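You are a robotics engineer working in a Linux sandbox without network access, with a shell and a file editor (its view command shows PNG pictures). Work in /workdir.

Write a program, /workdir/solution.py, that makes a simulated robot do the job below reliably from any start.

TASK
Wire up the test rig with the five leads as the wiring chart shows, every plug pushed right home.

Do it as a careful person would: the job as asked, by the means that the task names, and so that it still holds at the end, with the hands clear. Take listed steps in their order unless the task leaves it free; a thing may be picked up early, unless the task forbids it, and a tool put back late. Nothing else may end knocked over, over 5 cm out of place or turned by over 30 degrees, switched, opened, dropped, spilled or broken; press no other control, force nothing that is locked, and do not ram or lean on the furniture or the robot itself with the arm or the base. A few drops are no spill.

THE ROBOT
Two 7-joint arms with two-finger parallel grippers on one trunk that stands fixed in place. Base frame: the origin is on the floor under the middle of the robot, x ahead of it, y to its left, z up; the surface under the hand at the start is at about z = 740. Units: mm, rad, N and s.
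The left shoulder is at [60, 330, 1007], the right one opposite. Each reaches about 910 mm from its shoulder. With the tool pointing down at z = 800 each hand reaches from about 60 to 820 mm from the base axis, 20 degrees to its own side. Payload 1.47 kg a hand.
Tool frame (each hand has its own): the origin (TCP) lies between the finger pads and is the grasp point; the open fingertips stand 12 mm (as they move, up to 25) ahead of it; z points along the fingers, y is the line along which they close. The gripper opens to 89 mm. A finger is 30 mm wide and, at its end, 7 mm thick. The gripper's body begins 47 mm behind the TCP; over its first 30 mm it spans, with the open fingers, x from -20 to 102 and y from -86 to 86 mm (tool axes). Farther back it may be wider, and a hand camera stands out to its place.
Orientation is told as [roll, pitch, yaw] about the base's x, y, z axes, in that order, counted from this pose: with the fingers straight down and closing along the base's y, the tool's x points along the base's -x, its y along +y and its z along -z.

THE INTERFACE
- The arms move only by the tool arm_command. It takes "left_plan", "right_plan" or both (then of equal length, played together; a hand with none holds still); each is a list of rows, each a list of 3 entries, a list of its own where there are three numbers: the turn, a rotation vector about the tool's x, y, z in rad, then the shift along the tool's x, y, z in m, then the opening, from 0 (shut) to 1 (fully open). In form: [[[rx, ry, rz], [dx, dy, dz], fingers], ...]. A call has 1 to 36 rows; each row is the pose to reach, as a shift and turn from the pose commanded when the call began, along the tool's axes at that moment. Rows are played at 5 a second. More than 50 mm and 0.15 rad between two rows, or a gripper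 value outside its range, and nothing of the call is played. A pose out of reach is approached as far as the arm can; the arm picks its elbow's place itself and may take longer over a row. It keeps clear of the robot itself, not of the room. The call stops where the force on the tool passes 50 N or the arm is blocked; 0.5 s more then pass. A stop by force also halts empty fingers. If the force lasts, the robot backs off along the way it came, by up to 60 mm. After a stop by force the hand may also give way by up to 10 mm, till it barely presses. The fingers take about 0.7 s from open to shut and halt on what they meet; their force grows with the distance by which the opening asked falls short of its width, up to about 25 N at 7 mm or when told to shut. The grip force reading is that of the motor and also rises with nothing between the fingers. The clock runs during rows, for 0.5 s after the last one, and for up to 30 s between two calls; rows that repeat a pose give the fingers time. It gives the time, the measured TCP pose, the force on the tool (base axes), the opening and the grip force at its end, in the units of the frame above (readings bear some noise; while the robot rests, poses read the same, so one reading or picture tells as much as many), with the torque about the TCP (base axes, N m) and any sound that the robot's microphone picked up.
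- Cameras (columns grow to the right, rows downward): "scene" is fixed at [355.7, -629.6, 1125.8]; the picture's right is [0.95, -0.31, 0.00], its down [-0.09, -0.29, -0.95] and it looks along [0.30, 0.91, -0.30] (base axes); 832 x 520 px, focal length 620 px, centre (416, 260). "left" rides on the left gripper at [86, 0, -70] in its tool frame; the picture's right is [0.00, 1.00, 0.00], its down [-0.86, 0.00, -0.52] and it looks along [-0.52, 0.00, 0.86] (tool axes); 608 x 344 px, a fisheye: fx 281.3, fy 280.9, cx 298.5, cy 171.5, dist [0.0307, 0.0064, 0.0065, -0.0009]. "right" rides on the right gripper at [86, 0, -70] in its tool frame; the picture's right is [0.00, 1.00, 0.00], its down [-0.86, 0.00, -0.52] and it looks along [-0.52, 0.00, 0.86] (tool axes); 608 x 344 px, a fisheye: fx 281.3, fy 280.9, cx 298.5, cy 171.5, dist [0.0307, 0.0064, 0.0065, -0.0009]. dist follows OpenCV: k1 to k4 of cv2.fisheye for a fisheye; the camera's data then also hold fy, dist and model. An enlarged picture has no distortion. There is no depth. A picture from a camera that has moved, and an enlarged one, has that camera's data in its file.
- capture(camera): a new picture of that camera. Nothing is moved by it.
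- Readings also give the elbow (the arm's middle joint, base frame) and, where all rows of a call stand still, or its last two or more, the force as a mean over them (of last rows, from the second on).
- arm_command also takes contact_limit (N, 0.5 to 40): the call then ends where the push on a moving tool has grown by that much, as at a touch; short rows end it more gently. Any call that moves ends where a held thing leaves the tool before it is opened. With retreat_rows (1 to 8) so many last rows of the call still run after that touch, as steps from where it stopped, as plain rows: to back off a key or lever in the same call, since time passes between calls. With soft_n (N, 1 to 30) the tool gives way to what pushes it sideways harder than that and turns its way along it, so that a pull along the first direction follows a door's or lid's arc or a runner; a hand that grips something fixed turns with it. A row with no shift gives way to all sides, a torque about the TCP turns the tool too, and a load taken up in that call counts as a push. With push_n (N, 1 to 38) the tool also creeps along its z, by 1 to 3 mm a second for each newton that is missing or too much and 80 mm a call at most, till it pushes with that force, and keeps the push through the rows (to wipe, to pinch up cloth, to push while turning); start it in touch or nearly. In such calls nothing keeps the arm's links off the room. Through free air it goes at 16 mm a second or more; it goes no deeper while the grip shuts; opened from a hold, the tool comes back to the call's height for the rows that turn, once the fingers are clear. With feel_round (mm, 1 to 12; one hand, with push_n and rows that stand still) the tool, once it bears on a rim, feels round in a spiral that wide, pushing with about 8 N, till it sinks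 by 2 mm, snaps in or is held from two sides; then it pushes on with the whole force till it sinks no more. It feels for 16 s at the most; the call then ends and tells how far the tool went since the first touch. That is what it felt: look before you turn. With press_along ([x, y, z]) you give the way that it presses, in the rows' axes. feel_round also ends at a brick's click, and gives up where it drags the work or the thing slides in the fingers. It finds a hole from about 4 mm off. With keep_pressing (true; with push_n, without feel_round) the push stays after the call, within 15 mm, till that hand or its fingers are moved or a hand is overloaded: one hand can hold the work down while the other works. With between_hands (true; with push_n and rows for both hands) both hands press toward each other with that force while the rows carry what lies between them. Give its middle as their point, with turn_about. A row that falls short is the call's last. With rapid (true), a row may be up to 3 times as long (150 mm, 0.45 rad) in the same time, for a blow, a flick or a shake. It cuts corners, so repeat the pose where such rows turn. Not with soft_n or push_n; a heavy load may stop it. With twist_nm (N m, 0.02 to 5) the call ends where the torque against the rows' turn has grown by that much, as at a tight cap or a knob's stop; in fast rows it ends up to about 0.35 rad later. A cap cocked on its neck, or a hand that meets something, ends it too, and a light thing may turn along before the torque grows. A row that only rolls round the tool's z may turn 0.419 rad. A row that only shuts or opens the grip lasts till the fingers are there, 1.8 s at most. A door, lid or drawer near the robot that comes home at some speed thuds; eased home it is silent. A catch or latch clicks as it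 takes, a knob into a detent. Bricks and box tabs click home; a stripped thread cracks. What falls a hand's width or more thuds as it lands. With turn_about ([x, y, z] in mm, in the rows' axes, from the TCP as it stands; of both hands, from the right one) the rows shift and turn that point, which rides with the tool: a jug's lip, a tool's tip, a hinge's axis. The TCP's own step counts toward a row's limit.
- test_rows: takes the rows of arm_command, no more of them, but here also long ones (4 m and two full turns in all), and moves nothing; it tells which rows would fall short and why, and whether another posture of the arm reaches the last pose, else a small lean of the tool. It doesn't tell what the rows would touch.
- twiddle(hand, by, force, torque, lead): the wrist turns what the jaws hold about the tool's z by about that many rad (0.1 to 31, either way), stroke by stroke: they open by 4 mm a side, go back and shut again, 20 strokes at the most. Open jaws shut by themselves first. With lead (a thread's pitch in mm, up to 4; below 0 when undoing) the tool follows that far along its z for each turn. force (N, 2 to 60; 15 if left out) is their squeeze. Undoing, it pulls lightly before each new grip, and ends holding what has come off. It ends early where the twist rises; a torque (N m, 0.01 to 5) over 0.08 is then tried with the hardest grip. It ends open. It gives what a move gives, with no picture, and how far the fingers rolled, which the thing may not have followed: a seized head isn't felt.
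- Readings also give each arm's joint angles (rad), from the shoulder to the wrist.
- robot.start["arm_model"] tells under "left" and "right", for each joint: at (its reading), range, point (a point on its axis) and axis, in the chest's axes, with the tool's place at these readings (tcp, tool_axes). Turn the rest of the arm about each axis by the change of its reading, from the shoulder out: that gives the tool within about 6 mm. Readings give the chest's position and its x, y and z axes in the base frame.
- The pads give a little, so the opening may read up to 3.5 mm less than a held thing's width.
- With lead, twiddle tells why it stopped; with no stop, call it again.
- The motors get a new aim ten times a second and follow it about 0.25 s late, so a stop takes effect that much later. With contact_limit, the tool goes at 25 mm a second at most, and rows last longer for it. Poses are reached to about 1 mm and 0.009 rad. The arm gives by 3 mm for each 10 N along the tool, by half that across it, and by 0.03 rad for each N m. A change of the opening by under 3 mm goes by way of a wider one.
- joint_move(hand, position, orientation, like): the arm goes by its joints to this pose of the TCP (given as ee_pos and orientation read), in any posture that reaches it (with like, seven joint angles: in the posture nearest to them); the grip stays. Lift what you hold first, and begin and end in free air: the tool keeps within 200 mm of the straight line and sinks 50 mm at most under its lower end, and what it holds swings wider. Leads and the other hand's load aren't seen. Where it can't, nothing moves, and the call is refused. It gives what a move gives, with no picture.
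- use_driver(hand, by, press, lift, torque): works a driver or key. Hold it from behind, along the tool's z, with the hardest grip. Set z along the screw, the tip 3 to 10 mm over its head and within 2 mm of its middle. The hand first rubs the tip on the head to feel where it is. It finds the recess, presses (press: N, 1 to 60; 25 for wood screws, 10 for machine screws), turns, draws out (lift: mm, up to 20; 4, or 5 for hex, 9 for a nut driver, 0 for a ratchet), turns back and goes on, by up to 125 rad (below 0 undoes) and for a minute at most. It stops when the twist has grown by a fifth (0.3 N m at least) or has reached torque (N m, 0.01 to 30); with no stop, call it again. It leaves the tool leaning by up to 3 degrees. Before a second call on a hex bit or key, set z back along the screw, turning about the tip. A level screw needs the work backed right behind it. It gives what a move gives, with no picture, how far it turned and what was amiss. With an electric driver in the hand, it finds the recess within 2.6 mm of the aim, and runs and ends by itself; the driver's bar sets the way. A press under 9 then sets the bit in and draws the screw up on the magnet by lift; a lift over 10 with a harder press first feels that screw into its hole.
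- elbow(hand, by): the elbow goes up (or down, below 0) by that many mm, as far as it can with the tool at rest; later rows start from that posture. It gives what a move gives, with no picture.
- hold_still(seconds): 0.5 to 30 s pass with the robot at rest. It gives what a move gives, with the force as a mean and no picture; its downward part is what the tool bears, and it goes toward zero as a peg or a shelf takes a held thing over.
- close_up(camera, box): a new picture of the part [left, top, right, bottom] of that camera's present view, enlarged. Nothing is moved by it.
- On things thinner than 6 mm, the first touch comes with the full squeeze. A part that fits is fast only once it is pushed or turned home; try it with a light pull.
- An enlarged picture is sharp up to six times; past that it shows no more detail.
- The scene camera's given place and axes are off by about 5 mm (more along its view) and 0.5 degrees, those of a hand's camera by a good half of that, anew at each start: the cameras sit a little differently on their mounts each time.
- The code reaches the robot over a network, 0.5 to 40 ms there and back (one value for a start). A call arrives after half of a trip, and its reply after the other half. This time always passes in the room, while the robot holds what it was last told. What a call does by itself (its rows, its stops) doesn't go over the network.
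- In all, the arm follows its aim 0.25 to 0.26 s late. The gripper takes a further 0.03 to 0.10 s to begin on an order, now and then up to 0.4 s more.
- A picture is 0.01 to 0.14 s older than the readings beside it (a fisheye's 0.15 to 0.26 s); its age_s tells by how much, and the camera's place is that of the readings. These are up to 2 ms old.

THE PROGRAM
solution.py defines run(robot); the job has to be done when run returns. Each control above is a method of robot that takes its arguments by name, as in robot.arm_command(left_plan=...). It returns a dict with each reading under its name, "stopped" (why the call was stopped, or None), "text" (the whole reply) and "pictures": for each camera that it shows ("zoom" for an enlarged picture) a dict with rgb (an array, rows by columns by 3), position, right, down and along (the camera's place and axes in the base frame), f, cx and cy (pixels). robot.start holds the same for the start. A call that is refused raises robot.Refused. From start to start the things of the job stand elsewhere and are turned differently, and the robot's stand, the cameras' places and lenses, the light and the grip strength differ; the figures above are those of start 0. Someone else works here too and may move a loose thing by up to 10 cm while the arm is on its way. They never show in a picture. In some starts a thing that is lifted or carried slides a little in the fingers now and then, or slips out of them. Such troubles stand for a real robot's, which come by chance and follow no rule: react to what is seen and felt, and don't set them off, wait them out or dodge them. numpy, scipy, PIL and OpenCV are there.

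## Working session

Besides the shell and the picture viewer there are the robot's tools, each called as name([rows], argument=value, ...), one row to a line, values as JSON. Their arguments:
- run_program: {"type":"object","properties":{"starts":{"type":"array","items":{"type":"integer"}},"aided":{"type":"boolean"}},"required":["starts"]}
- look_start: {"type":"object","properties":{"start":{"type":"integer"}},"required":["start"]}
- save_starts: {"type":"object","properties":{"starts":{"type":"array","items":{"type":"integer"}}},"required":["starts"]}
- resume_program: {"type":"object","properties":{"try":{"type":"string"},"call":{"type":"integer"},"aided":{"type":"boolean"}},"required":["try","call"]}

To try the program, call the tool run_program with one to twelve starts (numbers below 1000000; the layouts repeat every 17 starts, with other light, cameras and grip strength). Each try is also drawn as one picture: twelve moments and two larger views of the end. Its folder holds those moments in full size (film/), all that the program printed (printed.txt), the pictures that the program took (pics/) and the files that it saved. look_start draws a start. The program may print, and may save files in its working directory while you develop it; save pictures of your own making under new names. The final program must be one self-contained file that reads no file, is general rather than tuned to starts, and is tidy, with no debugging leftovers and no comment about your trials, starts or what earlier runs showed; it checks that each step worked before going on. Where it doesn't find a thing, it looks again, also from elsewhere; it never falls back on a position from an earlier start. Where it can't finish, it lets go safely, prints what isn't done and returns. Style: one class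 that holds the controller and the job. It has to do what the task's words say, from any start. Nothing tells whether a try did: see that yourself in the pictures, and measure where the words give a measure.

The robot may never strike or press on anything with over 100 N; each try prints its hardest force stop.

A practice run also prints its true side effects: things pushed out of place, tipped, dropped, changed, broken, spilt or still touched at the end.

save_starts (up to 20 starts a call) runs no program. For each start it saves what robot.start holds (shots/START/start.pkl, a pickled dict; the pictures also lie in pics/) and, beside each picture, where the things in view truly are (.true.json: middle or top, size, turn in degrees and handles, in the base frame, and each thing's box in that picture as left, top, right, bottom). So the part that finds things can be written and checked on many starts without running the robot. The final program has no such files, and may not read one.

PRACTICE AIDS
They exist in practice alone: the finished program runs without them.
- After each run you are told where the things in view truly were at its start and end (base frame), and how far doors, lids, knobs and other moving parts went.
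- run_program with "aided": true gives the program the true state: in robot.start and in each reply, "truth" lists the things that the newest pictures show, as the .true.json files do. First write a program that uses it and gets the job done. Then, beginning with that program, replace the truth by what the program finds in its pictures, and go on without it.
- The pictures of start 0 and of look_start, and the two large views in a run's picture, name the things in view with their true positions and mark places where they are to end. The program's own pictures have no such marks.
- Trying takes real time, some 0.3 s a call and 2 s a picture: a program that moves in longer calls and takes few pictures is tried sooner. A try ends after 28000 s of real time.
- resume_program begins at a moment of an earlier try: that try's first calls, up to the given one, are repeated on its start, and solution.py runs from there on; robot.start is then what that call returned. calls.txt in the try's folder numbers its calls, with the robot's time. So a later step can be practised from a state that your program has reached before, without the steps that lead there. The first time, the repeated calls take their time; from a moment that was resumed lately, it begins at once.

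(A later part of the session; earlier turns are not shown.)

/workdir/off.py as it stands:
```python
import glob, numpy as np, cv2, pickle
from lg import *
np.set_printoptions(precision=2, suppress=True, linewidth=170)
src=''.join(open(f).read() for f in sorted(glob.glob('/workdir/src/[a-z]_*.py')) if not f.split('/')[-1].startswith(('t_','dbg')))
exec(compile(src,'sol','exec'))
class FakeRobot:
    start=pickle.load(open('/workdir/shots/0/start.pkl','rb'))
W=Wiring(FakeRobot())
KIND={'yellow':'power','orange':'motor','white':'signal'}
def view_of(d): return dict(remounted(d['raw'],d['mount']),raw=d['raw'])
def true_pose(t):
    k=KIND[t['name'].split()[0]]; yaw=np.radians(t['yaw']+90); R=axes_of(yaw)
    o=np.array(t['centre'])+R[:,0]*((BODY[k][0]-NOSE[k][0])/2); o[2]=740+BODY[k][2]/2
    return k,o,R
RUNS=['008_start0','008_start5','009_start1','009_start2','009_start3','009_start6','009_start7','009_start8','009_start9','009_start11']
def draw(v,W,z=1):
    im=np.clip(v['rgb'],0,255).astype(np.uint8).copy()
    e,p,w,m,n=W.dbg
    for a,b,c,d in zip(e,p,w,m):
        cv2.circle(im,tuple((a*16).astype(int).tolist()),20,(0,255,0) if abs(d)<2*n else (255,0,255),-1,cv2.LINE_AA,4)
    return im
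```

```bash
cd /workdir; cat src/e_survey.py src/f_hand.py
```

```text
    @staticmethod
    def bench_grid(height):
        """The points of the bench map, one a millimetre, in the rig's frame."""
        x, y = np.meshgrid(np.arange(MAP_X[0], MAP_X[1]), np.arange(MAP_Y[0], MAP_Y[1]), indexing="ij")
        return np.stack([x, y, np.full(x.shape, height)], axis=-1).astype(float)

    @staticmethod
    def on_map(image, points):
        """Samples of a bench map at a 2-D array of places (x, y)."""
        return sample(image, np.asarray(points)[..., 1::-1] - (MAP_Y[0], MAP_X[0]))

    def colour_maps(self, view, rig, height):
        """Maps from 0 to 1 of what looks like a plug or a cable of each kind at that height."""
        grid = self.bench_grid(height)
        pixels = project(view, self.from_rig(rig, grid))
        seen = inside(view, pixels, 1)
        image = sample(view["rgb"], pixels)
        mat = seen & (grid[..., 0] > -240) & (grid[..., 0] < -10) & (grid[..., 1] > -590) & (grid[..., 1] < 50)
        clipped = image > 252
        image *= 100 / np.median(image[mat], axis=0)
        image = np.where(clipped, 1.08 * image.max(axis=-1, keepdims=True), image)
        grey = np.where(seen & (grid[..., 0] < -6), image.mean(axis=-1), 100)
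        bench = cv2.medianBlur(np.clip(grey, 0, 255).astype(np.uint8), 51) + np.float32(5)
        red, green, blue = np.moveaxis(image / bench[..., None], -1, 0)
        least, most = np.minimum(red, blue), np.maximum(red, blue)
        maps = {"warm": np.maximum((red - blue - 0.15) / 0.2 * np.clip((green - blue) / 0.08, 0, 1),
                                   (np.minimum(red, green) - 1.01) / 0.08),
                "white": (least - 0.99) / 0.08,
                "power": (red - green - 2 * np.maximum(green - blue - 0.06, 0) - 0.1) / 0.25,
                "motor": (0.72 - most) / 0.15,
                "signal": (blue - red - 0.1) / 0.25, "seen": 1}
        return {name: (np.clip(values, 0, 1) * seen).astype(np.float32) for name, values in maps.items()}

    def find_plugs(self, view, rig, y):
        """The plugs that lie on the bench in the part of it that the survey picture at y covers."""
        maps = self.colour_maps(view, rig, 8)
        grid = self.bench_grid(0)[::2, ::2, :2]
        wanted = ((grid[..., 0] > -275) & (grid[..., 0] < -18)
                  & (np.abs(np.clip(grid[..., 1], SURVEY_Y[-1], SURVEY_Y[0]) - y) < 125))
        yaws = np.linspace(-np.pi, np.pi, 40, endpoint=False)
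        ahead = heading(yaws)
        guesses = []
        for kind, (nose, _, _) in NOSE.items():
            length, width, height = BODY[kind]
            body = cv2.GaussianBlur(maps["white" if kind == "signal" else "warm"], (0, 0), 1.5)
            cable = cv2.GaussianBlur(cv2.dilate(maps[kind], np.ones((3, 3))), (0, 0), 1.0)
            thick = cv2.GaussianBlur(body, (0, 0), 4)[::2, ::2] > 0.55
            places = grid[thick & wanted]
            if not len(places):
                continue

            def mean(image, *spots):
                return np.mean([self.on_map(image, places[:, None] + x * ahead + y * ahead[:, ::-1] * (-1, 1))
                                for x, y in spots], axis=0)

            side, back = width / 2 - 3, -length / 2
            filled = mean(body, *itertools.product((-9, 0, 9), (-side, side)), (nose / 2 - back, 0))
            free = 1 - mean(body, *itertools.product((-6, 6), (-side - 10, side + 10)), (nose + 6 - back, 0),
                            (back - 9, side + 2), (back - 9, -side - 2))
            scores = filled * free * mean(cable, (back - 7, 0), (back - 12, 0), (back - 19, 0))
            while scores.max() > 0.35:
                index, turn = np.unravel_index(scores.argmax(), scores.shape)
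                origin = np.r_[places[index] + ahead[turn] * length / 2, height / 2]
                guesses.append((scores.max(), kind, places[index], origin, yaws[turn]))
                scores[np.linalg.norm(places - places[index], axis=1) < 12] = 0
        plugs = []
        for score, kind, place, origin, yaw in sorted(guesses, key=lambda guess: -guess[0]):
            if all(np.linalg.norm(place - plug["at"]) > 16 or plug["quality"] < score + 0.8 for plug in plugs):
                origin, axes, share = self.lying_plug(view, kind, self.from_rig(rig, origin), axes_of(rig[3] + yaw))
                middle = self.to_rig(rig, origin - axes[:, 0] * BODY[kind][0] / 2)
                quality = share + score - 0.35 * (not self.has_colour(view, kind, origin, axes))
                if share > 0.55 and quality > 1.25:
                    plugs.append(plug_at(kind, middle[:2], wrapped(yaw_of(axes) - rig[3]), quality=quality))
        return plugs

    def trace_cable(self, cable, plug, others):
        """Follow a plug's cable over its colour map. Gives {key of another plug: (score, path to
        it)}, and under None the best path of a cable's length that ends anywhere."""
        def boot(plug):
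            return around(plug, (-22, 0))

        turns = np.linspace(-0.16, 0.16, 9)
        paths, headings = boot(plug)[None, None], np.array([plug["yaw"] + np.pi])
        bends, scores, ends = np.zeros(1), np.zeros(1), {}
        for step in range(1, CABLE_STEPS + 6):
            bends = np.clip(0.7 * bends[:, None] + turns, -0.35, 0.35)
            headings = headings[:, None] + bends
            places = paths[:, -1, None] + 5 * heading(headings)
            scores = scores[:, None] + self.on_map(cable, places) - 12 * turns ** 2
            order = np.argsort(-scores, axis=None)
            cells = np.c_[places.reshape(-1, 2) / 2.5, headings.ravel() / 0.15].round() @ (1e6, 1e3, 1)
            keep = order[np.sort(np.unique(cells[order], return_index=True)[1])[:400]]
            paths = np.concatenate([paths[keep // len(turns)], places.reshape(-1, 1, 2)[keep]], axis=1)
            bends, headings, scores = bends.ravel()[keep], headings.ravel()[keep], scores.ravel()[keep]
            if step == CABLE_STEPS:
                ends[None] = (scores[0] / step, paths[0])
            for key, other in others.items() if step >= 40 else ():
                values = (scores - np.linalg.norm(paths[:, -1] - boot(other), axis=1)
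                          - 8 * np.abs(wrapped(headings - other["yaw"])) - 1.5 * abs(step - CABLE_STEPS)) / step
                if values.max() > ends.get(key, (-np.inf,))[0]:
                    ends[key] = (values.max(), paths[values.argmax()])
        return ends

    # ---------------------------------------------------------------- surveying the bench

    def survey(self, stations, height=282, pitch=0.1):
        """Take those of the pictures at these stations that are missing or out of date."""
        rig = self.rig["left"]
        here = self.to_rig(rig, self.aim["left"][0])[1]
        for y in sorted(set(stations) - set(self.pictures), reverse=bool(here > SURVEY_Y[1])):
            self.make_room("left")
            position = self.from_rig(rig, (-146 + 370 * (pitch - 0.1), y, height))
            options = [tool_axes(rig[3] + yaw, pitch) for yaw in (0, -0.15, 0.15, -0.3, 0.3)]
            axes = next((axes for axes in options if self.within_easy_reach("left", [(position, axes)])),
                        options[0])
            view = self.look_from("left", position, axes, (158, 0, 438, 280), MAX_OPENING)
            self.pictures[y] = {"maps": self.colour_maps(view, rig, 3), "plugs": self.find_plugs(view, rig, y)}

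    def loose_plugs(self):
        plugs = []
        for plug in sorted((plug for picture in self.pictures.values() for plug in picture["plugs"]),
                           key=lambda plug: -plug["quality"]):
            room = sum(kind == plug["kind"] for name, (_, kind) in SOCKETS.items()
                       if name in USED and name not in self.wired)
            if (sum(other["kind"] == plug["kind"] for other in plugs) < room
                    and all(np.linalg.norm(plug["at"] - other["at"]) > (15 if plug["quality"] > 1.6 else 24)
                            for other in plugs)):
                plugs.append(plug)
        return plugs

    def mosaic(self):
        """The colour maps of the survey pictures, joined."""
        layers = [picture["maps"] for picture in self.pictures.values()]
        best = np.argmax([picture["maps"]["seen"] * (1000 - np.abs(np.arange(*MAP_Y) - y))
                          for y, picture in self.pictures.items()], axis=0)
        return {kind: np.choose(best, [layer[kind] for layer in layers]) for kind in NOSE}

    def find_leads(self):
        """How the leads lie: each one's left and right end, its course, the pair of sockets that
        it is plugged into (or None) and how far it lies under each of the others."""
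        maps, plugs = self.mosaic(), dict(enumerate(self.loose_plugs()))
        begun = {name: pair for pair in CHART for name in pair if self.wired & set(pair) == {name}}
        plugs.update((name, seated(name)) for name in begun)
        links = []
        for key, plug in plugs.items():
            cable = cv2.GaussianBlur(maps[plug["kind"]], (0, 0), 1.0)
            ridge = (cable - 0.6 * cv2.GaussianBlur(cable, (0, 0), 5.0)) / 0.75
            ridge[:10] = ridge[-20:] = ridge[:, :10] = ridge[:, -10:] = -1
            others = {i: other for i, other in plugs.items() if i != key and other["kind"] == plug["kind"]
                      and not (i in begun and key in begun)}
            for other, (score, path) in self.trace_cable(ridge, plug, others).items():
                rank = 0.1 * (key in begun) - 0.8 if other is None else score + 0.4 * (key in begun or other in begun)
                links.append((rank, key, other, path))
        leads = [self.layout([seated(name) for name in pair]) for pair in CHART if self.wired.issuperset(pair)]
        unwired = [SOCKETS[pair[0]][1] for pair in CHART if not self.wired & set(pair)]
        for _, key, other, path in sorted(links, key=lambda link: -link[0]):
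            socket = next((name for name in (key, other) if name in begun), None)
            if key not in plugs or other not in [None, *plugs] or not (socket or plugs[key]["kind"] in unwired):
                continue
            steps = np.diff(path, axis=0)
            yaws = np.unwrap(np.arctan2(steps[:, 1], steps[:, 0]))
            first = plugs.pop(key)
            second = plugs.pop(other, None) or plug_at(first["kind"], path[-1] + 22 * heading(yaws[-1]),
                                                       wrapped(yaws[-1]), hidden=True)
            order = 1 if yaws[-1] > yaws[0] else -1
            if socket is None:
                unwired.remove(first["kind"])
            elif other is None or (first["at"][1] - second["at"][1]) * order < 25:
                order = 1 if (key == socket) == (socket == begun[socket][0]) else -1
            leads.append(self.layout([first, second][::order], path[::order]))
            leads[-1]["shown"] = self.on_map(maps[first["kind"]], evenly(path[::order])[None])[0]
        for (i, first), (j, second) in itertools.combinations(enumerate(leads), 2):
            verdicts = [] if first["pair"] or second["pair"] else self.crossings(first, second, maps)
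            if verdicts:
                first["under"][j], second["under"][i] = 1 - np.mean(verdicts), np.mean(verdicts)
        return leads

    @staticmethod
    def layout(ends, course=None):
        sockets = {end.get("socket") for end in ends}
        return {"ends": ends, "course": free_course(ends) if course is None else course, "under": {},
                "pair": next((pair for pair in CHART if sockets & set(pair)), None), "done": None not in sockets}

    def crossings(self, first, second, maps):
        """For each crossing of two leads, whether the first is the one on top."""
        courses = [evenly(np.vstack([around(lead["ends"][0], (24, 0)), lead["course"], around(lead["ends"][1], (24, 0))]))
                   for lead in (first, second)]
        offsets = courses[0][:, None] - courses[1]
        nearest = np.linalg.norm(offsets, axis=-1).argmin(axis=1)
        offset, along = offsets[np.arange(len(nearest)), nearest], np.gradient(courses[1], axis=0)[nearest]
        side = offset[:, 0] * along[:, 1] > offset[:, 1] * along[:, 0]
        verdicts = []
        for crossing in np.flatnonzero((side[1:] != side[:-1]) & (np.linalg.norm(offset[1:], axis=1) < 2.5)):
            unbroken = []
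            for lead, course, index in zip((first, second), courses, (crossing, nearest[crossing])):
                from_tip = min(index, len(course) - index)
                colour = cv2.dilate(maps[lead["ends"][0]["kind"]], np.ones((3, 3)))
                shown = self.on_map(colour, course[None, max(index - 6, 0):index + 7]).min()
                unbroken.append(0.5 if from_tip < 42 else shown - 0.001 * from_tip)
            verdicts.append(unbroken[0] > unbroken[1])
        return verdicts

    # ---------------------------------------------------------------- handling plugs

    def plug_pose(self, hand, plug, height=None, pitch=0.0):
        """A plug's pose in the base frame: where it is, or with its underside at that height."""
        rig, (length, _, thickness) = self.rig[hand], BODY[plug["kind"]]
        if height is None:
            height = SOCKET_HEIGHT - thickness / 2 if "socket" in plug else 0
        axes = axes_of(rig[3] + plug["yaw"], pitch)
        return self.from_rig(rig, np.r_[plug["at"], height + thickness / 2]) + axes[:, 0] * length / 2, axes

    @staticmethod
    def usual_grip(kind):
        """A plug's pose in the tool's frame when it is held as intended."""
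        tool = tool_axes(0, GRIP_LEAN)
        tips = np.array([-GRIP_BACK, 0, TIP_GAP - BODY[kind][2] / 2])
        return tool.T @ -tips + (0, 0, FINGER_REACH), tool.T

    @staticmethod
    def tool_pose(grip, origin, axes):
        """The tool's pose that brings a plug held with this grip to that pose."""
        tool = axes @ grip[1].T
        return origin - tool @ grip[0], tool

    def tool_over(self, hand, plug, height=None, pitch=0.0):
        return self.tool_pose(self.usual_grip(plug["kind"]), *self.plug_pose(hand, plug, height, pitch))

    def approach(self, hand, plug):
        """The tool's poses high over a plug, just over it and at it."""
        tcp, tool = self.tool_over(hand, plug)
        return [(tcp + height * UP, tool) for height in (110, 48, 0)]

    def held_pose(self, hand):
        tcp, tool = self.pose(hand)
        return tcp + tool @ self.grip[0], tool @ self.grip[1]

    def holds(self, hand, kind):
        return self.opening[hand] == 0 and abs(self.state[hand + "_opening"] - BODY[kind][1]) < 1.5

    def hover(self, hand, plug):
        """Bring the open fingers just over a plug. Gives a picture of it."""
        high, low, _ = self.approach(hand, plug)
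        opening = max(BODY[plug["kind"]][1], 14) + 10
        if np.linalg.norm(self.aim[hand][0][:2] - high[0][:2]) > 10:
            self.travel(hand, *high, opening=opening, rest=0)
        self.travel(hand, *low, opening=opening, rest=6)
        return self.look(hand, (208, 70, 388, 250))

    def plug_in_socket(self, hand, name, view):
        """The pose of the plug in a socket and how far it is from home; None if none is seen."""
        home, axes = self.plug_pose(hand, seated(name))
        origin, found, share = self.search_plug(
            view, SOCKETS[name][1], home, axes, (range(-10, 2), (-1, 0, 1), [0]), ([0], [0], (-0.04, 0, 0.04)),
            (2, 1, 0.3, 0.02, 0.02, 0.03), lambda points: points[:, 0] < -1.15)
        print('   socket', name, axes.T @ (origin - home), round(share, 2))  #DBG
        return (origin, found, axes[:, 0] @ (home - origin)) if share > 0.5 else None

    def locate(self, hand, plug):
        """Look at a plug from close by. Gives its pose."""
        kind, view = plug["kind"], self.hover(hand, plug)
        if kind == "cable":
            return self.plug_pose(hand, plug)
        if "socket" in plug:
            found = self.plug_in_socket(hand, plug["socket"], view)
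            if found is None:
                raise RuntimeError(f"no plug is seen in {plug['socket']}")
            return found[:2]
        found = self.lying_plug(view, kind, *self.plug_pose(hand, plug))
        if found[2] < 0.85:
            propped = self.propped_plug(view, kind, *self.plug_pose(hand, plug))
            print('   locate', round(found[2], 2), round(propped[2], 2), propped[0][2] - BENCH_Z, turn_of(self.plug_pose(hand, plug)[1].T @ propped[1]))  #DBG
            found = propped if propped[2] > found[2] + 0.1 else found
        rivals = [self.lying_plug(view, other, *self.plug_pose(hand, plug))[2]
                  for other in NOSE if other != kind and found[2] < 0.85]
        if found[2] < max([0.6, *rivals]):
            raise RuntimeError(f"a {kind} plug is not where it was seen")
        return found[:2]

    def pick(self, hand, plug):
        """Take a plug between the fingers, leaving it where it is."""
        kind = plug["kind"]
        origin, axes = self.locate(hand, plug)
        half = np.array([BODY[kind][0] / 2, 0, 0])
        level = axes_of(yaw_of(axes))
        tcp, tool = self.tool_pose(self.usual_grip(kind), origin + (level - axes) @ half, level)
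        tcp[2] = max(tcp[2] - 1, self.tool_over(hand, plug)[0][2]) - 1.5 * (kind == "cable")
        self.travel(hand, tcp + 42 * UP, tool, rest=0)
        if not self.move(hand, tcp, pace=8, contact_limit=3):
            height = self.pose(hand)[0][2]
            if height > tcp[2] + (9 if kind == "cable" else 4.5):
                raise RuntimeError(f"the fingers met something beside a {kind} plug")
            self.move(hand, np.r_[tcp[:2], height + 0.5])
        self.move(hand, opening=0, rest=2)
        tcp, tool = self.pose(hand)
        self.grip = (tool.T @ (origin + (level - axes) @ half - tcp) * (1, 0, 1), self.usual_grip(kind)[1])
        if not self.holds(hand, kind):
            raise RuntimeError(f"the fingers did not shut on the {kind} plug alone")

    def see_grip(self, hand, kind):
        """Measure how the plug sits in the fingers. Gives the picture."""
        view = self.look(hand, (223, 180, 373, 330))
        side = BODY[kind][1] / 2 - ROUNDING - 0.3
        freedom = np.array([2, 1, 2, 0.03, 0.08, 0.02])

        def beyond_pads(points):
            return (points[:, 0] > -3.5) | (np.abs(points[:, 1]) < side)

        found = self.held_pose(hand)
        for _ in range(2):
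            found = self.fit_plug(view, kind, *found[:2], freedom, beyond_pads)
        if found[2] < 0.85:
            slid = self.search_plug(view, kind, *self.held_pose(hand), (range(-9, 10), [0], range(-6, 7)),
                                    ([0], np.linspace(-0.4, 0.4, 11), [0]), freedom, beyond_pads)
            found = max(found, slid, key=lambda fit: fit[2])
        origin, axes, share = found
        print('   grip', kind, axes.T @ (origin - self.held_pose(hand)[0]), turn_of(self.held_pose(hand)[1].T @ axes) * 100, round(share, 2))  #DBG
        if share < 0.55:
            raise RuntimeError(f"the {kind} plug is not seen in the fingers")
        tcp, tool = self.pose(hand)
        self.grip = (tool.T @ (origin - tcp), tool.T @ axes)
        return view

    def sits_well(self, kind):
        """Whether the held plug sits so that the fingers stay clear of the rig."""
        tips = self.grip[1].T @ (FINGER_REACH * UP - self.grip[0])
        pitch = turn_of(self.usual_grip(kind)[1].T @ self.grip[1])[1]
        return tips[0] < 2.5 - GRIP_BACK and tips[2] < 2.5 and abs(pitch) < 0.1 + 0.02 * min(len(self.tried), 6)

    def before_socket(self, hand, kind, mouth, gap):
        """The tool's pose with the held plug's nose `gap` before a socket's mouth."""
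        axes = axes_of(self.rig[hand][3])
        return self.tool_pose(self.grip, mouth - axes[:, 0] * (NOSE[kind][0] + gap), axes)

    def mouth(self, hand, name):
        return self.from_rig(self.rig[hand], (0, SOCKETS[name][0], SOCKET_HEIGHT))

    def sight(self, hand, name):
        """Hold the plug before a socket and measure both in one picture. Gives the socket's mouth."""
        kind, mouth = SOCKETS[name][1], self.mouth(hand, name)
        self.carry(hand, kind, *self.before_socket(hand, kind, mouth, 24), pace=15, rest=6)
        view = self.see_grip(hand, kind)
        if not self.sits_well(kind):
            raise RuntimeError(f"the {kind} plug sits badly in the fingers")
        seen = self.rim_middle(view, self.rig[hand], name)
        if seen is None or np.linalg.norm(seen - mouth) > 1: print('   mouth', name, None if seen is None else seen - mouth)  #DBG
        return mouth if seen is None else seen

    def nose_from(self, hand, kind, mouth):
        """Where the held plug's tip is, seen from a socket's mouth along the rig's axes."""
        origin, axes = self.held_pose(hand)
        return (origin + axes[:, 0] * NOSE[kind][0] - mouth) @ axes_of(self.rig[hand][3])

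    def enter(self, hand, kind, mouth):
        """Feed the nose into the socket, making up for the arm's small errors. True once it is in."""
        across = axes_of(self.rig[hand][3]) * (0, 1, 1)
        aim = mouth
        for _ in range(4):
            for _ in range(5):
                self.carry(hand, kind, *self.before_socket(hand, kind, aim, 3), pace=8)
                error = across @ self.nose_from(hand, kind, mouth)
                if np.linalg.norm(error) < 0.85:
                    break
                aim = aim - 0.5 * error
            self.move(hand, *self.before_socket(hand, kind, aim, -4.5), pace=2.5, contact_limit=13)
            nose = self.nose_from(hand, kind, mouth)
            print('   enter', error, nose)  #DBG
            if nose[0] > 1.4:
                return nose[2] > -0.9
            aim = aim - 0.6 * across @ nose
        return False

    def push_home(self, hand, kind, mouth):
        """Push the plug in to its stop. True if it got there or its catch was heard to take."""
        nose, heard = NOSE[kind][0], False
        for excess in (5, 8):
            self.move(hand, *self.before_socket(hand, kind, mouth, -nose - excess), pace=3, rest=2,
                      contact_limit=32)
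            heard = heard or "snap" in self.state["text"]
            depth = self.nose_from(hand, kind, mouth)[0]
            print('   home', self.nose_from(hand, kind, mouth) - (nose, 0, 0), self.force(hand), heard)  #DBG
            if heard and depth > nose - 1.2 and self.force(hand)[0] < -10:
                break
        self.move(hand, *self.before_socket(hand, kind, mouth, -depth - 0.5))
        return heard or abs(depth - nose) < 1

    def insert(self, hand, name):
        kind = SOCKETS[name][1]
        for higher in (0, 0.9, -0.9):
            mouth = self.sight(hand, name) + higher * UP
            if self.enter(hand, kind, mouth) and self.push_home(hand, kind, mouth):
                self.wired.add(name)
                self.let_go(hand)
                return
        raise RuntimeError(f"the plug did not go into {name}")

    def carry(self, hand, kind, position, axes, **options):
        self.travel(hand, position, axes, **options)
        if not self.holds(hand, kind):
            raise RuntimeError(f"the {kind} plug left the fingers")

    def carry_over(self, hand, plug, height, pitch=0.0, **options):
        """Carry the held plug to this height over a place."""
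        self.carry(hand, plug["kind"], *self.tool_pose(self.grip, *self.plug_pose(hand, plug, height, pitch)),
                   **options)

    def set_down(self, hand, plug):
        """Lower the held plug onto the place under it and let go."""
        self.move(hand, *self.tool_pose(self.grip, *self.plug_pose(hand, plug, 0.5)), pace=10, contact_limit=3)
        self.let_go(hand)

    def let_go(self, hand):
        """Open the fingers a little and lift them clear."""
        if self.opening[hand] == 0:
            self.move(hand, opening=self.state[hand + "_opening"] + 10, rest=2)
        self.rise(hand, BENCH_Z + 100)

    def check_socket(self, name, hand=None):
        """Look whether the plug is home in its socket, and push it again if it stands out."""
        plug = seated(name)
        if hand is None:
            hand = self.able_hand(plug, lambda hand: self.approach(hand, plug))
            if hand is None:
                raise RuntimeError(f"no arm reaches {name}")
            self.prepare(hand, self.approach(hand, plug))
        found = self.plug_in_socket(hand, name, self.hover(hand, plug))
        if found is None:
            self.wired.discard(name)
            self.pictures.clear()
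        elif found[2] < 1.8:
            self.checked.add(name)
        else:
            self.pick(hand, plug)
            self.push_home(hand, plug["kind"], self.mouth(hand, name))
            self.let_go(hand)
```

```bash
cd /workdir; cat src/g_plan.py src/dbg.py src/t_run.py; cat sh.sh ed.py
```

```text
    # ---------------------------------------------------------------- planning

    @staticmethod
    def trailing(lead, side, goal, sweep):
        """Where a lead's other plug comes to lie when the one on this side is taken to the goal:
        over the bench (sweep None) or hoisted. None if the two would cross."""
        other, toward = lead["ends"][1 - side], 2 * side - 1
        if "socket" in other:
            return other if sweep is None and goal.get("socket") not in (None, other["socket"]) else None
        if sweep is None:
            ahead, aside = (other["at"] - goal["at"]) * (1, toward)
            if aside < 35 or "socket" in lead["ends"][side]:
                return None
            lag = 30 * ramp(aside, 200, 140)
            aside = np.clip(aside + 0.25 * max(-ahead, 0), 55, 145)
            ahead = 0.28 * ahead if ahead > 0 else max(0.65 * ahead - 5 - lag, -115)
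        else:
            ahead = -0.6 * max(sweep, 0) - (27 if "socket" in goal else 0)
            aside = 70 + min(sweep, 0.4 * sweep)
        yaw = toward * (0.005 * (aside - 56) + 0.0085 * max(-ahead - 20, 0))
        return plug_at(goal["kind"], goal["at"] + (ahead, toward * aside), yaw)

    def options(self, leads):
        """The ways in which the leads may come to lie, beginning with the present ones, and the
        moves between them. A lead is put aside once at most before it is wired."""
        layouts, moves = [dict(lead, owner=owner) for owner, lead in enumerate(leads)], []

        def add(source, result, **move):
            moves.append(dict(move, source=source, result=result, lead=layouts[source]))

        def offer(source, side, goal, sweep, result=None):
            lead = layouts[source]
            plug, other = lead["ends"][side], self.trailing(lead, side, goal, sweep)
            if (other is None or "hidden" in plug or not self.in_reach(plug, goal)
                    or not all(MAT_Y[0] < end["at"][1] < MAT_Y[1] for end in (goal, other))):
                return
            after = self.layout([goal, other][::1 - 2 * side])
            if result is None:
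                layouts.append(dict(after, owner=lead["owner"]))
            add(source, result or len(layouts) - 1, side=side, plug=plug, goal=goal, sweep=sweep, after=after)

        for owner, lead in enumerate(leads):
            kind, first = lead["ends"][0]["kind"], len(layouts)
            if lead["done"]:
                continue
            for side, plug in enumerate(lead["ends"]):
                for x, aside in itertools.product((-170, -120, -65), (-160, -80, -40, 0, 40, 80, 160)):
                    if np.hypot(x - plug["at"][0], aside) > 30:
                        offer(owner, side, plug_at(kind, (x, plug["at"][1] + aside)), None)
                for y in range(-540 - 50 * side, 1 - 50 * side, 50):
                    offer(owner, side, plug_at(kind, (LANDING_X - 15, y)), 0.0)
            if lead["pair"] is None:
                ways = [(part, turn) for part in np.linspace(0.2, 0.8, 7) for turn in (0, np.pi)
                        if lead["shown"][int(part * len(lead["shown"])) - 8:][:16].mean() > 0.5
                        and -245 < on_cable(lead["course"], part, turn)["at"][0] < -40]
                holds = [on_cable(lead["course"], *way) for way in ways]
                for y in range(-540, -59, 80):
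                    after = self.layout([plug_at(kind, (-80, y + aside)) for aside in (32, -32)])
                    layouts.append(dict(after, owner=owner))
                    for way, hold in zip(ways, holds):
                        add(owner, len(layouts) - 1, side=None, plug=hold, goal=on_cable(after["course"], *way),
                            sweep=0.0, after=after)
            sources = [owner, *range(first, len(layouts))]
            for pair in CHART:
                if pair == lead["pair"] or (lead["pair"] is None and SOCKETS[pair[0]][1] == kind
                                            and not self.wired & set(pair)):
                    layouts.append(dict(self.layout([seated(name) for name in pair]), owner=owner))
                    for source, side, sweep in itertools.product(sources, (0, 1), (None, *SWEEPS)):
                        offer(source, side, seated(pair[side]), sweep, len(layouts) - 1)
        return layouts, moves

    def in_reach(self, plug, goal):
        """Whether, by a rough rule, one hand gets from a plug to the goal."""
        places = self.from_rig(self.rig["left"], [(*plug["at"], 0), (*goal["at"], 0)])[:, :2]
        by_wall = max(plug["at"][1], goal["at"][1]) > -125 and min(plug["at"][1], goal["at"][1]) < -340
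        return not by_wall and any(np.linalg.norm(places - SHOULDER[hand], axis=1).max() < REACH for hand in HANDS)

    @staticmethod
    def gauge(layouts):
        """A function that gives the least distance of some places from each of the layouts."""
        corner, size = np.array([MAP_X[0], MAP_Y[0]]), np.diff([MAP_X, MAP_Y]).ravel() // 2
        fields = np.zeros((*size, len(layouts)), np.uint8)
        for index, layout in enumerate(layouts):
            lines = [layout["course"]] + [around(end, SILHOUETTE) for end in layout["ends"]]
            free = cv2.polylines(np.ones(size, np.uint8), [np.int32((line - corner)[:, ::-1] / 2) for line in lines],
                                 False, 0)
            fields[..., index] = np.minimum(2 * cv2.distanceTransform(free, cv2.DIST_L2, 3), 255)

        def gap(places):
            cells = np.clip(((places - corner) / 2).astype(int), 0, size - 1)
            return fields[cells[:, 0], cells[:, 1]].min(axis=0).astype(float)

        return gap

    @staticmethod
    def footprint(plug):
        """The places that a plug and the open fingers beside it cover."""
        return around(plug, [(20, 0), *itertools.product((-22, -14, -6, 2, 10), (-21, -11, 0, 11, 21))])

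    def awkwardness(self, plug, lead):
        """What it costs to take a lead there, apart from the other leads."""
        (x, y), yaw = plug["at"], plug["yaw"]
        by_rig = x + 10 * abs(np.cos(yaw)) + 36 * abs(np.sin(yaw))
        course = evenly(lead["course"])
        here = plug.get("part", plug is lead["ends"][1]) * len(course)
        rest = np.vstack([course[np.abs(np.arange(len(course)) - here) > 40]]
                         + [around(end, SILHOUETTE) for end in lead["ends"] if end is not plug])
        return (6 * ramp(y, 30, 5) + 6 * ramp(y, -630, -595) + 4 * ramp(x, -240, -205) + 6 * ramp(by_rig, 5, -8)
                + 3 * ramp(abs(yaw), 2, 0.7) + 10 * ramp(y, -150, -190) * ramp(yaw, 0.8, 0.55)
                + 6 * ramp(y, 0, -30) * ramp(yaw, -0.7, -0.45)
                + 10 * ramp(cdist(self.footprint(plug), rest).min(), 3, 9)
                + 5 * sum(np.linalg.norm(plug["at"] - at) < 12 for at in self.misses))

    def costs(self, layouts, moves, count):
        """The cost of each move by itself, and what each layout of another lead adds to it."""
        gap = self.gauge(layouts)
        fixed = np.array([layout["pair"] is not None for layout in layouts])
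        done = np.array([layout["done"] for layout in layouts])
        owners = np.array([layout["owner"] for layout in layouts])
        pairs = np.array([CHART.index(layout["pair"]) if layout["pair"] else -1 for layout in layouts])
        spans = np.array([[end["at"][1] for end in layout["ends"]] for layout in layouts])
        part = np.linspace(0, 1, 16)[:, None]

        def enclosed(plug):
            return done & (plug["at"][0] > -160) & (np.prod(spans - plug["at"][1], axis=1) < 0)

        def taking(lead, plug, hoisting):
            loose = lead["pair"] is None
            above = ((np.arange(len(layouts)) >= count) | (fixed & loose)).astype(float)
            above[list(lead["under"])] = list(lead["under"].values())
            cost = above * (gap(lead["course"]) < 5) * np.where(fixed & ~hoisting, 2, 5)
            for end in lead["ends"] if loose else ():
                cost += (6 if hoisting or end is plug else 1.5) * enclosed(end)
            if "socket" in plug:
                return 7, cost
            near = gap(self.footprint(plug))
            return self.awkwardness(plug, lead), cost + np.where(fixed, 14 * ramp(near, 4, 14),
                                                                 (3 + 5 * above) * ramp(near, 3, 7))

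        def leaving(lead, side):
            near = gap(self.footprint(lead["ends"][side]))
            tail = gap(lead["course"][::1 - 2 * side][:5])
            return np.where(fixed, 12 * ramp(near, 4, 20) + 3 * (tail < 8), 7 * ramp(near, 4, 18))

        own, added, taken = np.zeros(len(moves)), np.zeros((len(moves), len(layouts))), {}
        for index, move in enumerate(moves):
            lead, side, plug, goal, sweep, after = (move[key] for key in
                                                    ("lead", "side", "plug", "goal", "sweep", "after"))
            wiring, hoisting = "socket" in goal, np.bool_(sweep is not None)
            if (id(plug), hoisting) not in taken:
                taken[id(plug), hoisting] = taking(lead, plug, hoisting)
            base, cost = taken[id(plug), hoisting]
            cost = cost + 0.5 * (fixed & ~done) + (1 if wiring else 3) * ~fixed * (gap(after["course"]) < 8)
            if wiring:
                cost = np.where(pairs == CHART.index(after["pair"]), np.inf, cost)
            else:
                base += 2
            for end in (0, 1):
                if "socket" not in after["ends"][end]:
                    base += (1 if wiring else 0.3) * self.awkwardness(after["ends"][end], after)
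                    cost = cost + (1 if wiring else 0.3) * leaving(after, end)
            if side is None:
                base += 6 + 6 * abs(plug["part"] - 0.5) + 0.002 * abs(goal["at"][1] - plug["at"][1])
                cost = cost + 6 * fixed * (gap(after["course"]) < 20)
            elif not after["done"]:
                other = after["ends"][1 - side]
                if hoisting:
                    start = np.array([LANDING_X - 52, goal["at"][1] + (2 * side - 1) * (sweep + 12)])
                    base += 1 + 0.002 * (abs(sweep) + abs(goal["at"][1] - plug["at"][1]))
                else:
                    start = lead["ends"][1 - side]["at"]
                    halfway = (free_course(lead["ends"]) + after["course"]) / 2
                    base += 0.003 * np.linalg.norm(goal["at"] - plug["at"]) + 2 * ("hidden" in lead["ends"][1 - side])
                    cost = cost + 2 * (gap(halfway) < 5) + 3 * fixed * (not wiring) * (
                        gap(plug["at"] + part * (goal["at"] - plug["at"])) < 20)
                cost = cost + 4 * ramp(gap(start + part[3:] * (other["at"] - start)), 10, 22)
            own[index], added[index] = base, np.where(owners == lead["owner"], 0, cost)
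        return own, added

    @staticmethod
    def best_plan(layouts, moves, own, added, count):
        """Beam search for the cheapest order of moves that wires the most."""
        owner, source, result = np.array([(move["lead"]["owner"], move["source"], move["result"]) for move in moves]).T
        unfinished = np.array([not layout["done"] for layout in layouts])
        states, totals, plans = np.arange(count)[None], np.zeros(1), np.zeros((1, 0), int)
        best = (np.inf, [])
        for step in range(count + 3):
            rows, chosen = np.nonzero((states[:, owner] == source) & np.isfinite(own))
            states = states[rows]
            totals = totals[rows] + (own[chosen] + added[chosen[:, None], states].sum(axis=1)) * (1 + 0.02 * step)
            states[np.arange(len(rows)), owner[chosen]] = result[chosen]
            left = unfinished[states].sum(axis=1)
            order = np.argsort(totals)[:np.isfinite(totals).sum()]
            keep = []
            for level in np.unique(left[order]):
                group = order[left[order] == level][:4000]
                group = group[np.sort(np.unique(states[group] @ 1024 ** np.arange(count), return_index=True)[1])]
                keep.extend(group[:600])
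                if level < unfinished[:count].sum():
                    best = min(best, (totals[group[0]] + 100 * level, [*plans[rows[group[0]]], chosen[group[0]]]))
            states, totals, plans = states[keep], totals[keep], np.c_[plans[rows[keep]], chosen[keep]]
        print('  plan', round(float(best[0]), 1), end='')  #DBG
        return best[1]

    @staticmethod
    def path(move):
        """The stops on a move's way, as (place, height, pitch, pace)."""
        side, plug, goal, sweep = move["side"], move["plug"], move["goal"], move["sweep"]
        if side is None:
            hang = 5 * CABLE_STEPS * max(plug["part"], 1 - plug["part"])
            drop = dict(goal, at=np.array([-75, goal["at"][1]]))
            return [(plug, SKIM, 0, 15), (plug, hang + 100, 0, 22), (drop, hang + 100, 0, 22),
                    (drop, hang + 20, 0, 12), (goal, 10, 0, 12)]
        kind, toward = plug["kind"], 2 * side - 1
        end = plug_at(kind, (LANDING_X, goal["at"][1])) if "socket" in goal else goal
        if sweep is None:
            height = CARRY if "socket" in goal else SKIM
            return [(plug, height, 0, 22), (end, height, 0, 22)]
        start = plug_at(kind, (LANDING_X, plug["at"][1])) if "socket" in plug else plug
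        top = plug_at(kind, np.clip(move["lead"]["ends"][1 - side]["at"] + (50, -20 * toward), (-130, -590), (-45, -20)))
        drop = plug_at(kind, end["at"] + (12, toward * sweep))
        end = plug_at(kind, end["at"] + (0, toward * min(sweep, 0)))
        return [(start, SKIM - 2, 0, 22), (top, TOUCHDOWN, HOIST_TILT, 22), (top, HOISTED, HOIST_TILT, 15),
                (drop, HOISTED, HOIST_TILT, 18), (drop, TOUCHDOWN, HOIST_TILT, 10), (end, CARRY, 0, 12)]

    def route(self, hand, move):
        """The tool's poses during a move."""
        return (self.approach(hand, move["plug"]) + [self.tool_over(hand, *stop[:3]) for stop in self.path(move)]
                + self.approach(hand, move["goal"])[::-1])

    def able_hand(self, plug, route):
        """The hand that gets through the poses that `route` gives for it with the least strain."""
        for hand in HANDS if plug["at"][1] > -480 else HANDS[::-1]:
            if self.best_posture(hand, route(hand)) is not None:
                return hand
        return None

    def next_move(self, leads):
        """The first move of the best plan that the arms can carry out, with its hand; or None."""
        layouts, moves = self.options(leads)
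        if not moves:
            return None
        own, added = self.costs(layouts, moves, len(leads))
        for earlier in self.tried:
            own += [(1.5 + 1.5 * (move["sweep"] == earlier["sweep"])) * all(
                np.linalg.norm(move[key]["at"] - earlier[key]["at"]) < 25 for key in ("plug", "goal")) for move in moves]
        for attempt in range(150):
            plan = self.best_plan(layouts, moves, own, added, len(leads))
            if not plan:
                break
            checked = plan if attempt < 60 else plan[:1]
            for index in checked:
                if "hand" not in moves[index]:
                    self.assign_hand(moves[index], moves)
            own[[move.get("hand", "") is None for move in moves]] = np.inf
            if np.isfinite(own[checked]).all():
                return moves[plan[0]]
        return None

    def assign_hand(self, move, moves):
        """Note which hand can make a move, or None; and None for all moves of a plug that none can take."""
        plug = move["plug"]
        move["hand"] = self.able_hand(plug, lambda hand: self.route(hand, move))
        if move["hand"] is None and not self.able_hand(plug, lambda hand: self.approach(hand, plug)):
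            for other in moves:
                if other["plug"] is plug:
                    other["hand"] = None

    # ---------------------------------------------------------------- the job

    def make_move(self, move, leads):
        """Take a plug and put it into a socket or on another place of the bench."""
        hand, goal, plug = move["hand"], move["goal"], move["plug"]
        touched = np.r_[move["lead"]["course"][:, 1], move["after"]["course"][:, 1]]
        self.pictures = {y: picture for y, picture in self.pictures.items() if y in SURVEY_Y
                         and not move["lead"]["under"] and not touched.min() - 150 < y < touched.max() + 150}
        self.prepare(hand, self.route(hand, move))
        try:
            self.pick(hand, plug)
        except RuntimeError:
            self.misses.append(plug["at"])
            self.checked.discard(plug.get("socket"))
            raise
        try:
            for place, height, pitch, pace in self.path(move):
                self.carry_over(hand, place, height, pitch, pace=pace, rest=0, eased=height > 2 * CARRY)
                self.wired.discard(plug.get("socket"))
            if "socket" not in goal:
                self.set_down(hand, goal)
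                return
            self.insert(hand, goal["socket"])
        except RuntimeError:
            self.checked.clear()
            if self.holds(hand, plug["kind"]):
                self.put_back(move, leads)
            raise
        self.check_socket(goal["socket"], hand)
        if move["after"]["done"]:
            self.tried.clear()

    def put_back(self, move, leads):
        """Set the held plug down on the clearest place near the hand."""
        hand, kind = move["hand"], move["goal"]["kind"]
        x, y, z = self.to_rig(self.rig[hand], self.held_pose(hand)[0])
        gap = self.gauge([lead for index, lead in enumerate(leads) if index != move["source"]]
                         + [self.layout([end, end]) for end in move["after"]["ends"] if end is not move["goal"]])
        spots = [plug_at(kind, (ahead, np.clip(y + aside, -590, 0)), move["goal"]["yaw"])
                 for ahead in (-55, -75, -95) for aside in range(-40, 41, 10)]
        spot = max(spots, key=lambda spot: min(gap(self.footprint(spot)).min(), 20) - 0.05 * abs(spot["at"][1] - y))
        if x > LANDING_X + 10:
            self.move(hand, self.aim[hand][0] - 25 * axes_of(self.rig[hand][3])[:, 0], pace=8)
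        for height in (max(z, CARRY), SKIM):
            self.carry_over(hand, spot, height, pace=20)
        self.set_down(hand, spot)

    def step(self):
        """Do the next thing that the job needs. False if there is nothing more that can be done."""
        if not self.calibrated:
            self.find_rig()
        if self.wired.issuperset(USED) and not self.inspected:
            self.inspected = True
            self.checked.clear()
        doubtful = [name for name in USED if name in self.wired - self.checked]
        if doubtful:
            self.check_socket(doubtful[0])
            return True
        if self.wired.issuperset(USED):
            return False
        self.inspected = False
        self.survey(SURVEY_Y)
        leads = self.find_leads()
        if len(leads) < len(CHART) or any("hidden" in end for lead in leads if lead["pair"] for end in lead["ends"]):
            self.survey(SECOND_Y, 250, 0.0)
            leads = self.find_leads()
        print('t', self.state['t'], ' '.join(l['ends'][0]['kind'][0] + ''.join('(W)' if 'socket' in e else '(%d,%d,%d%s)' % (*e['at'], np.degrees(e['yaw']), '?' * ('hidden' in e)) for e in l['ends']) + ''.join('<%s%.1f' % (leads[u]['ends'][0]['kind'][0], w) for u, w in l['under'].items() if w) for l in leads if not l['done']))  #DBG
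        move = self.next_move(leads)
        if move is None:
            if self.pictures.keys() >= set(SECOND_Y):
                return False
            self.survey(SECOND_Y, 250, 0.0)
            return True
        print(' MOVE', move['hand'], move['goal']['kind'], move['plug']['at'].round(), '->', move['goal'].get('socket', move['goal']['at'].round()), move['sweep'], 'expect', move['after']['ends'][1 - (move['side'] or 0)]['at'].round(), move['plug'].get('part', ''))  #DBG
        self.tried.append(move)
        self.make_move(move, leads)
        return True

    def recover(self):
        """Let go, and bring an arm that is not parked back into a known posture."""
        self.pictures.clear()
        for hand in HANDS:
            self.let_go(hand)
            if np.linalg.norm(self.aim[hand][0] - PARK[hand]) > 20:
                self.take_posture(hand, next(self.hub_postures(hand)))
                self.park(hand)

    def attempt(self, action):
        """Run an action. Gives what it gives, or None if it met with trouble."""
        try:
            return action()
        except (RuntimeError, self.robot.Refused) as trouble:
            print("Trouble:", trouble)
            return None

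    def wire_up(self):
        for _ in range(150):
            going = self.attempt(self.step)
            if going is None:
                self.attempt(self.recover)
            elif not going:
                break
            if self.state['t'] > 2200: break  #DBG
        for hand in HANDS:
            self.attempt(lambda: self.let_go(hand))
            self.attempt(lambda: self.park(hand))
        missing = [" - ".join(pair) for pair in CHART if not (self.wired & self.checked).issuperset(pair)]
        print("Not done: " + ", ".join(missing) if missing else "All five leads are wired and seen to be home.")

import pickle as _pk, time as _time, builtins as _bi, traceback as _tb
np.set_printoptions(precision=2, suppress=True, linewidth=170)
_N = [0]
def print(*a, **k):
    with open('dbg.txt', 'a') as f: _bi.print(*a, file=f, **k)
_look = Wiring.look
def _look2(self, hand, box):
    import inspect
    v = _look(self, hand, box)
    tag = [f.function for f in inspect.stack()[1:5]]
    d = dict(tag=tag, hand=hand, raw=dict(v["raw"], rgb=cv2.imencode('.png', v["rgb"].astype(np.uint8))[1]), mount=self.mount[hand].copy(), rig=self.rig.get(hand), t=self.state["t"], truth=getattr(self, 'last_truth', None), wired=set(self.wired), grip=self.grip, call=self.robot.calls)
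    with open('log.pkl', 'ab') as f: _pk.dump(d, f)
    if tag[0] != 'look_from': print('   [look', _N[0], tag[0], 'call', self.robot.calls, ']')
    _N[0] += 1
    return v
Wiring.look = _look2
class _Spy:
    def __init__(s, r): s.r = r; s.start = r.start; s.Refused = r.Refused; s.owner = None; s.calls = 0
    def __getattr__(s, n):
        f = getattr(s.r, n)
        def g(**kw):
            s.calls += 1
            out = f(**kw)
            if 'truth' in out and s.owner is not None and n == 'close_up': s.owner.last_truth = out['truth']
            if n != 'close_up':
                with open('calls.pkl', 'ab') as f2: _pk.dump((s.calls, n, kw, {k: v for k, v in out.items() if k not in ('pictures', 'truth', 'arm_model')}, s.owner.wall if s.owner else None), f2)
                extra = [x for x in out['text'].split('\n') if not x.startswith(('t:', 'left_', 'right_', 'chest', 'left joints', 'right joints', 'stops so', 'hardest'))]
                if extra: print('      >', out.get('t'), s.calls, n, [x[:90] for x in extra])
            return out
        return g

def run(robot):
    with open('calls.pkl', 'wb') as f: _pk.dump({k: v for k, v in robot.start.items() if k not in ('pictures', 'truth')}, f)
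    spy = _Spy(robot); w = Wiring(spy); spy.owner = w
    try:
        w.wire_up()
    except Exception:
        print(_tb.format_exc()); _bi.print(_tb.format_exc()[-200:])
    _bi.print('wired', len(w.wired), 'looks', _N[0])
#!/bin/bash
grep -v '\[look\|  jobs\|   enter\|   home\|heard: snap\|   grip' runs/$1/dbg.txt | sed -e "s/arm_command \['stopped in row \([0-9]*\) .*the force on the tool changed.*/touch r\1/" -e 's/ 0.0 None//' | tr '\n' '|' | sed -e 's/|t /\nt /g' -e 's/  */ /g' | sed -e 's/| socket [^|]*//g' -e 's/\( plan [0-9.]*\)\{2,\}\( plan\)/ ..\2/' | cut -c1-${2:-260}
def sub(f,a,b):
    s=open('/workdir/src/'+f).read(); assert s.count(a)==1,(f,a,s.count(a)); open('/workdir/src/'+f,'w').write(s.replace(a,b))
def between(f,a,b,new):
    s=open('/workdir/src/'+f).read(); i=s.index(a); j=s.index(b,i); open('/workdir/src/'+f,'w').write(s[:i]+new+s[j:])
```

```bash
cd /workdir; cat t15.py; cat t14.py; cat t12.py; ls runs | tail -5; ls runs/026*
```

```text
from off import *
import sys
for run in sorted(glob.glob('runs/02[56]_*')):
    n={'left':0,'right':0}; m={}; rig={}
    with open(run+'/log.pkl','rb') as f:
        while True:
            d=pickle.load(f)
            if 'calibrate' in d['tag']: n[d['hand']]+=1
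            elif 'find_rig' not in d['tag']:
                m[d['hand']]=d['mount']; rig[d['hand']]=d['rig']
                if len(m)==2 or d['t']>550 and False: break
            if not f.peek(1): break
    print(run[5:].ljust(13),n['left'],n['right'],*[(m[h][:3].round(1),(m[h][3:]*1000).round(),rig[h][:3].round(1)) for h in m])
from off import *
import sys
ims=[]
log=read('runs/'+sys.argv[1])
for n in sys.argv[2:]:
    d=log[int(n)]; v=view_of(d); tcp,tool=v['tcp'],v['tool']; g=d['grip']
    kind='signal'
    side = BODY[kind][1] / 2 - ROUNDING - 0.3
    freedom = np.array([2, 1, 2, 0.03, 0.08, 0.02])
    us=lambda points:(points[:, 0] > -3.5) | (np.abs(points[:, 1]) < side)
    f=(tcp+tool@g[0],tool@g[1])
    for _ in range(2): f=W.fit_plug(v,kind,*f[:2],freedom,us)
    print(n,f[2],v['rgb'].shape); im=draw(v,W); h=im.shape[0]; ims.append(cv2.resize(im[int(h*.05):int(h*.65),int(h*.25):int(h*.75)],(450,540),interpolation=cv2.INTER_CUBIC))
save('tmp/mo.png',montage(ims,4))
from t9 import *
def at(run,t):
    log=read('runs/'+run); last={}
    for d in log:
        if 'survey' in d['tag'] and d['t']<=t+0.01:
            y=W.to_rig(d['rig'],d['raw']['tcp'])[1]; last[min(SURVEY_Y,key=lambda s:abs(s-y))]=d; w=d['wired']
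    W.pictures={}; W.wired=set(w); W.rig['left']=W.rig['right']=d0=last[-60]['rig']; W.wall=d0[1]+92
    for y,d in last.items():
        v=view_of(d); W.pictures[y]=dict(maps=W.colour_maps(v,d['rig'],3),plugs=W.find_plugs(v,d['rig'],y))
    return W.find_leads()
def play(leads,n=9):
    print(show(leads))
    for _ in range(n):
        t0=time.time(); m=W.next_move(leads)
        if m is None: break
        print(' MOVE', m['hand'], m['goal']['kind'], m['plug']['at'].round(), round(np.degrees(m['plug']['yaw'])),m['plug'].get('part',''), '->', m['goal'].get('socket', m['goal']['at'].round()), m['sweep'], 'exp', m['after']['ends'][1 - (m['side'] or 0)]['at'].round(), round(time.time()-t0,1))
        i=m['source']; W.wired-={m['plug'].get('socket')}
        if 'socket' in m['goal']: leads[i]=W.layout([seated(n) for n in m['after']['pair']]); W.wired|=set(m['after']['pair'])
        else: leads[i]=dict(m['after'],shown=np.ones(400))
        for l in leads: l['under'].pop(i,None)
if __name__=='__main__':
    for r,t in zip(sys.argv[1::2],sys.argv[2::2]): play(at(r,float(t)))
026_start115
026_start116
026_start125
026_start16
026_start91
runs/026_start108:
calls.pkl
calls.txt
dbg.txt
film
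film.png
log.pkl
pics
printed.txt
solution.py

runs/026_start109:
calls.pkl
calls.txt
dbg.txt
film
film.png
log.pkl
pics
printed.txt
solution.py

runs/026_start110:
calls.pkl
calls.txt
dbg.txt
film
film.png
log.pkl
pics
printed.txt
solution.py

runs/026_start111:
calls.pkl
calls.txt
dbg.txt
film
film.png
log.pkl
pics
printed.txt
solution.py

runs/026_start112:
calls.pkl
calls.txt
dbg.txt
film
film.png
log.pkl
pics
printed.txt
solution.py

runs/026_start113:
calls.pkl
calls.txt
dbg.txt
film
film.png
log.pkl
pics
printed.txt
solution.py

runs/026_start114:
calls.pkl
calls.txt
dbg.txt
film
film.png
log.pkl
pics
printed.txt
solution.py

runs/026_start115:
calls.pkl
calls.txt
dbg.txt
film
film.png
log.pkl
pics
printed.txt
solution.py

runs/026_start116:
calls.pkl
calls.txt
dbg.txt
film
film.png
log.pkl
pics
printed.txt
solution.py

runs/026_start125:
calls.pkl
calls.txt
dbg.txt
film
film.png
log.pkl
pics
printed.txt
solution.py

runs/026_start16:
calls.pkl
calls.txt
dbg.txt
film
film.png
log.pkl
pics
printed.txt
solution.py

runs/026_start91:
calls.pkl
calls.txt
dbg.txt
film
film.png
log.pkl
pics
printed.txt
solution.py
```

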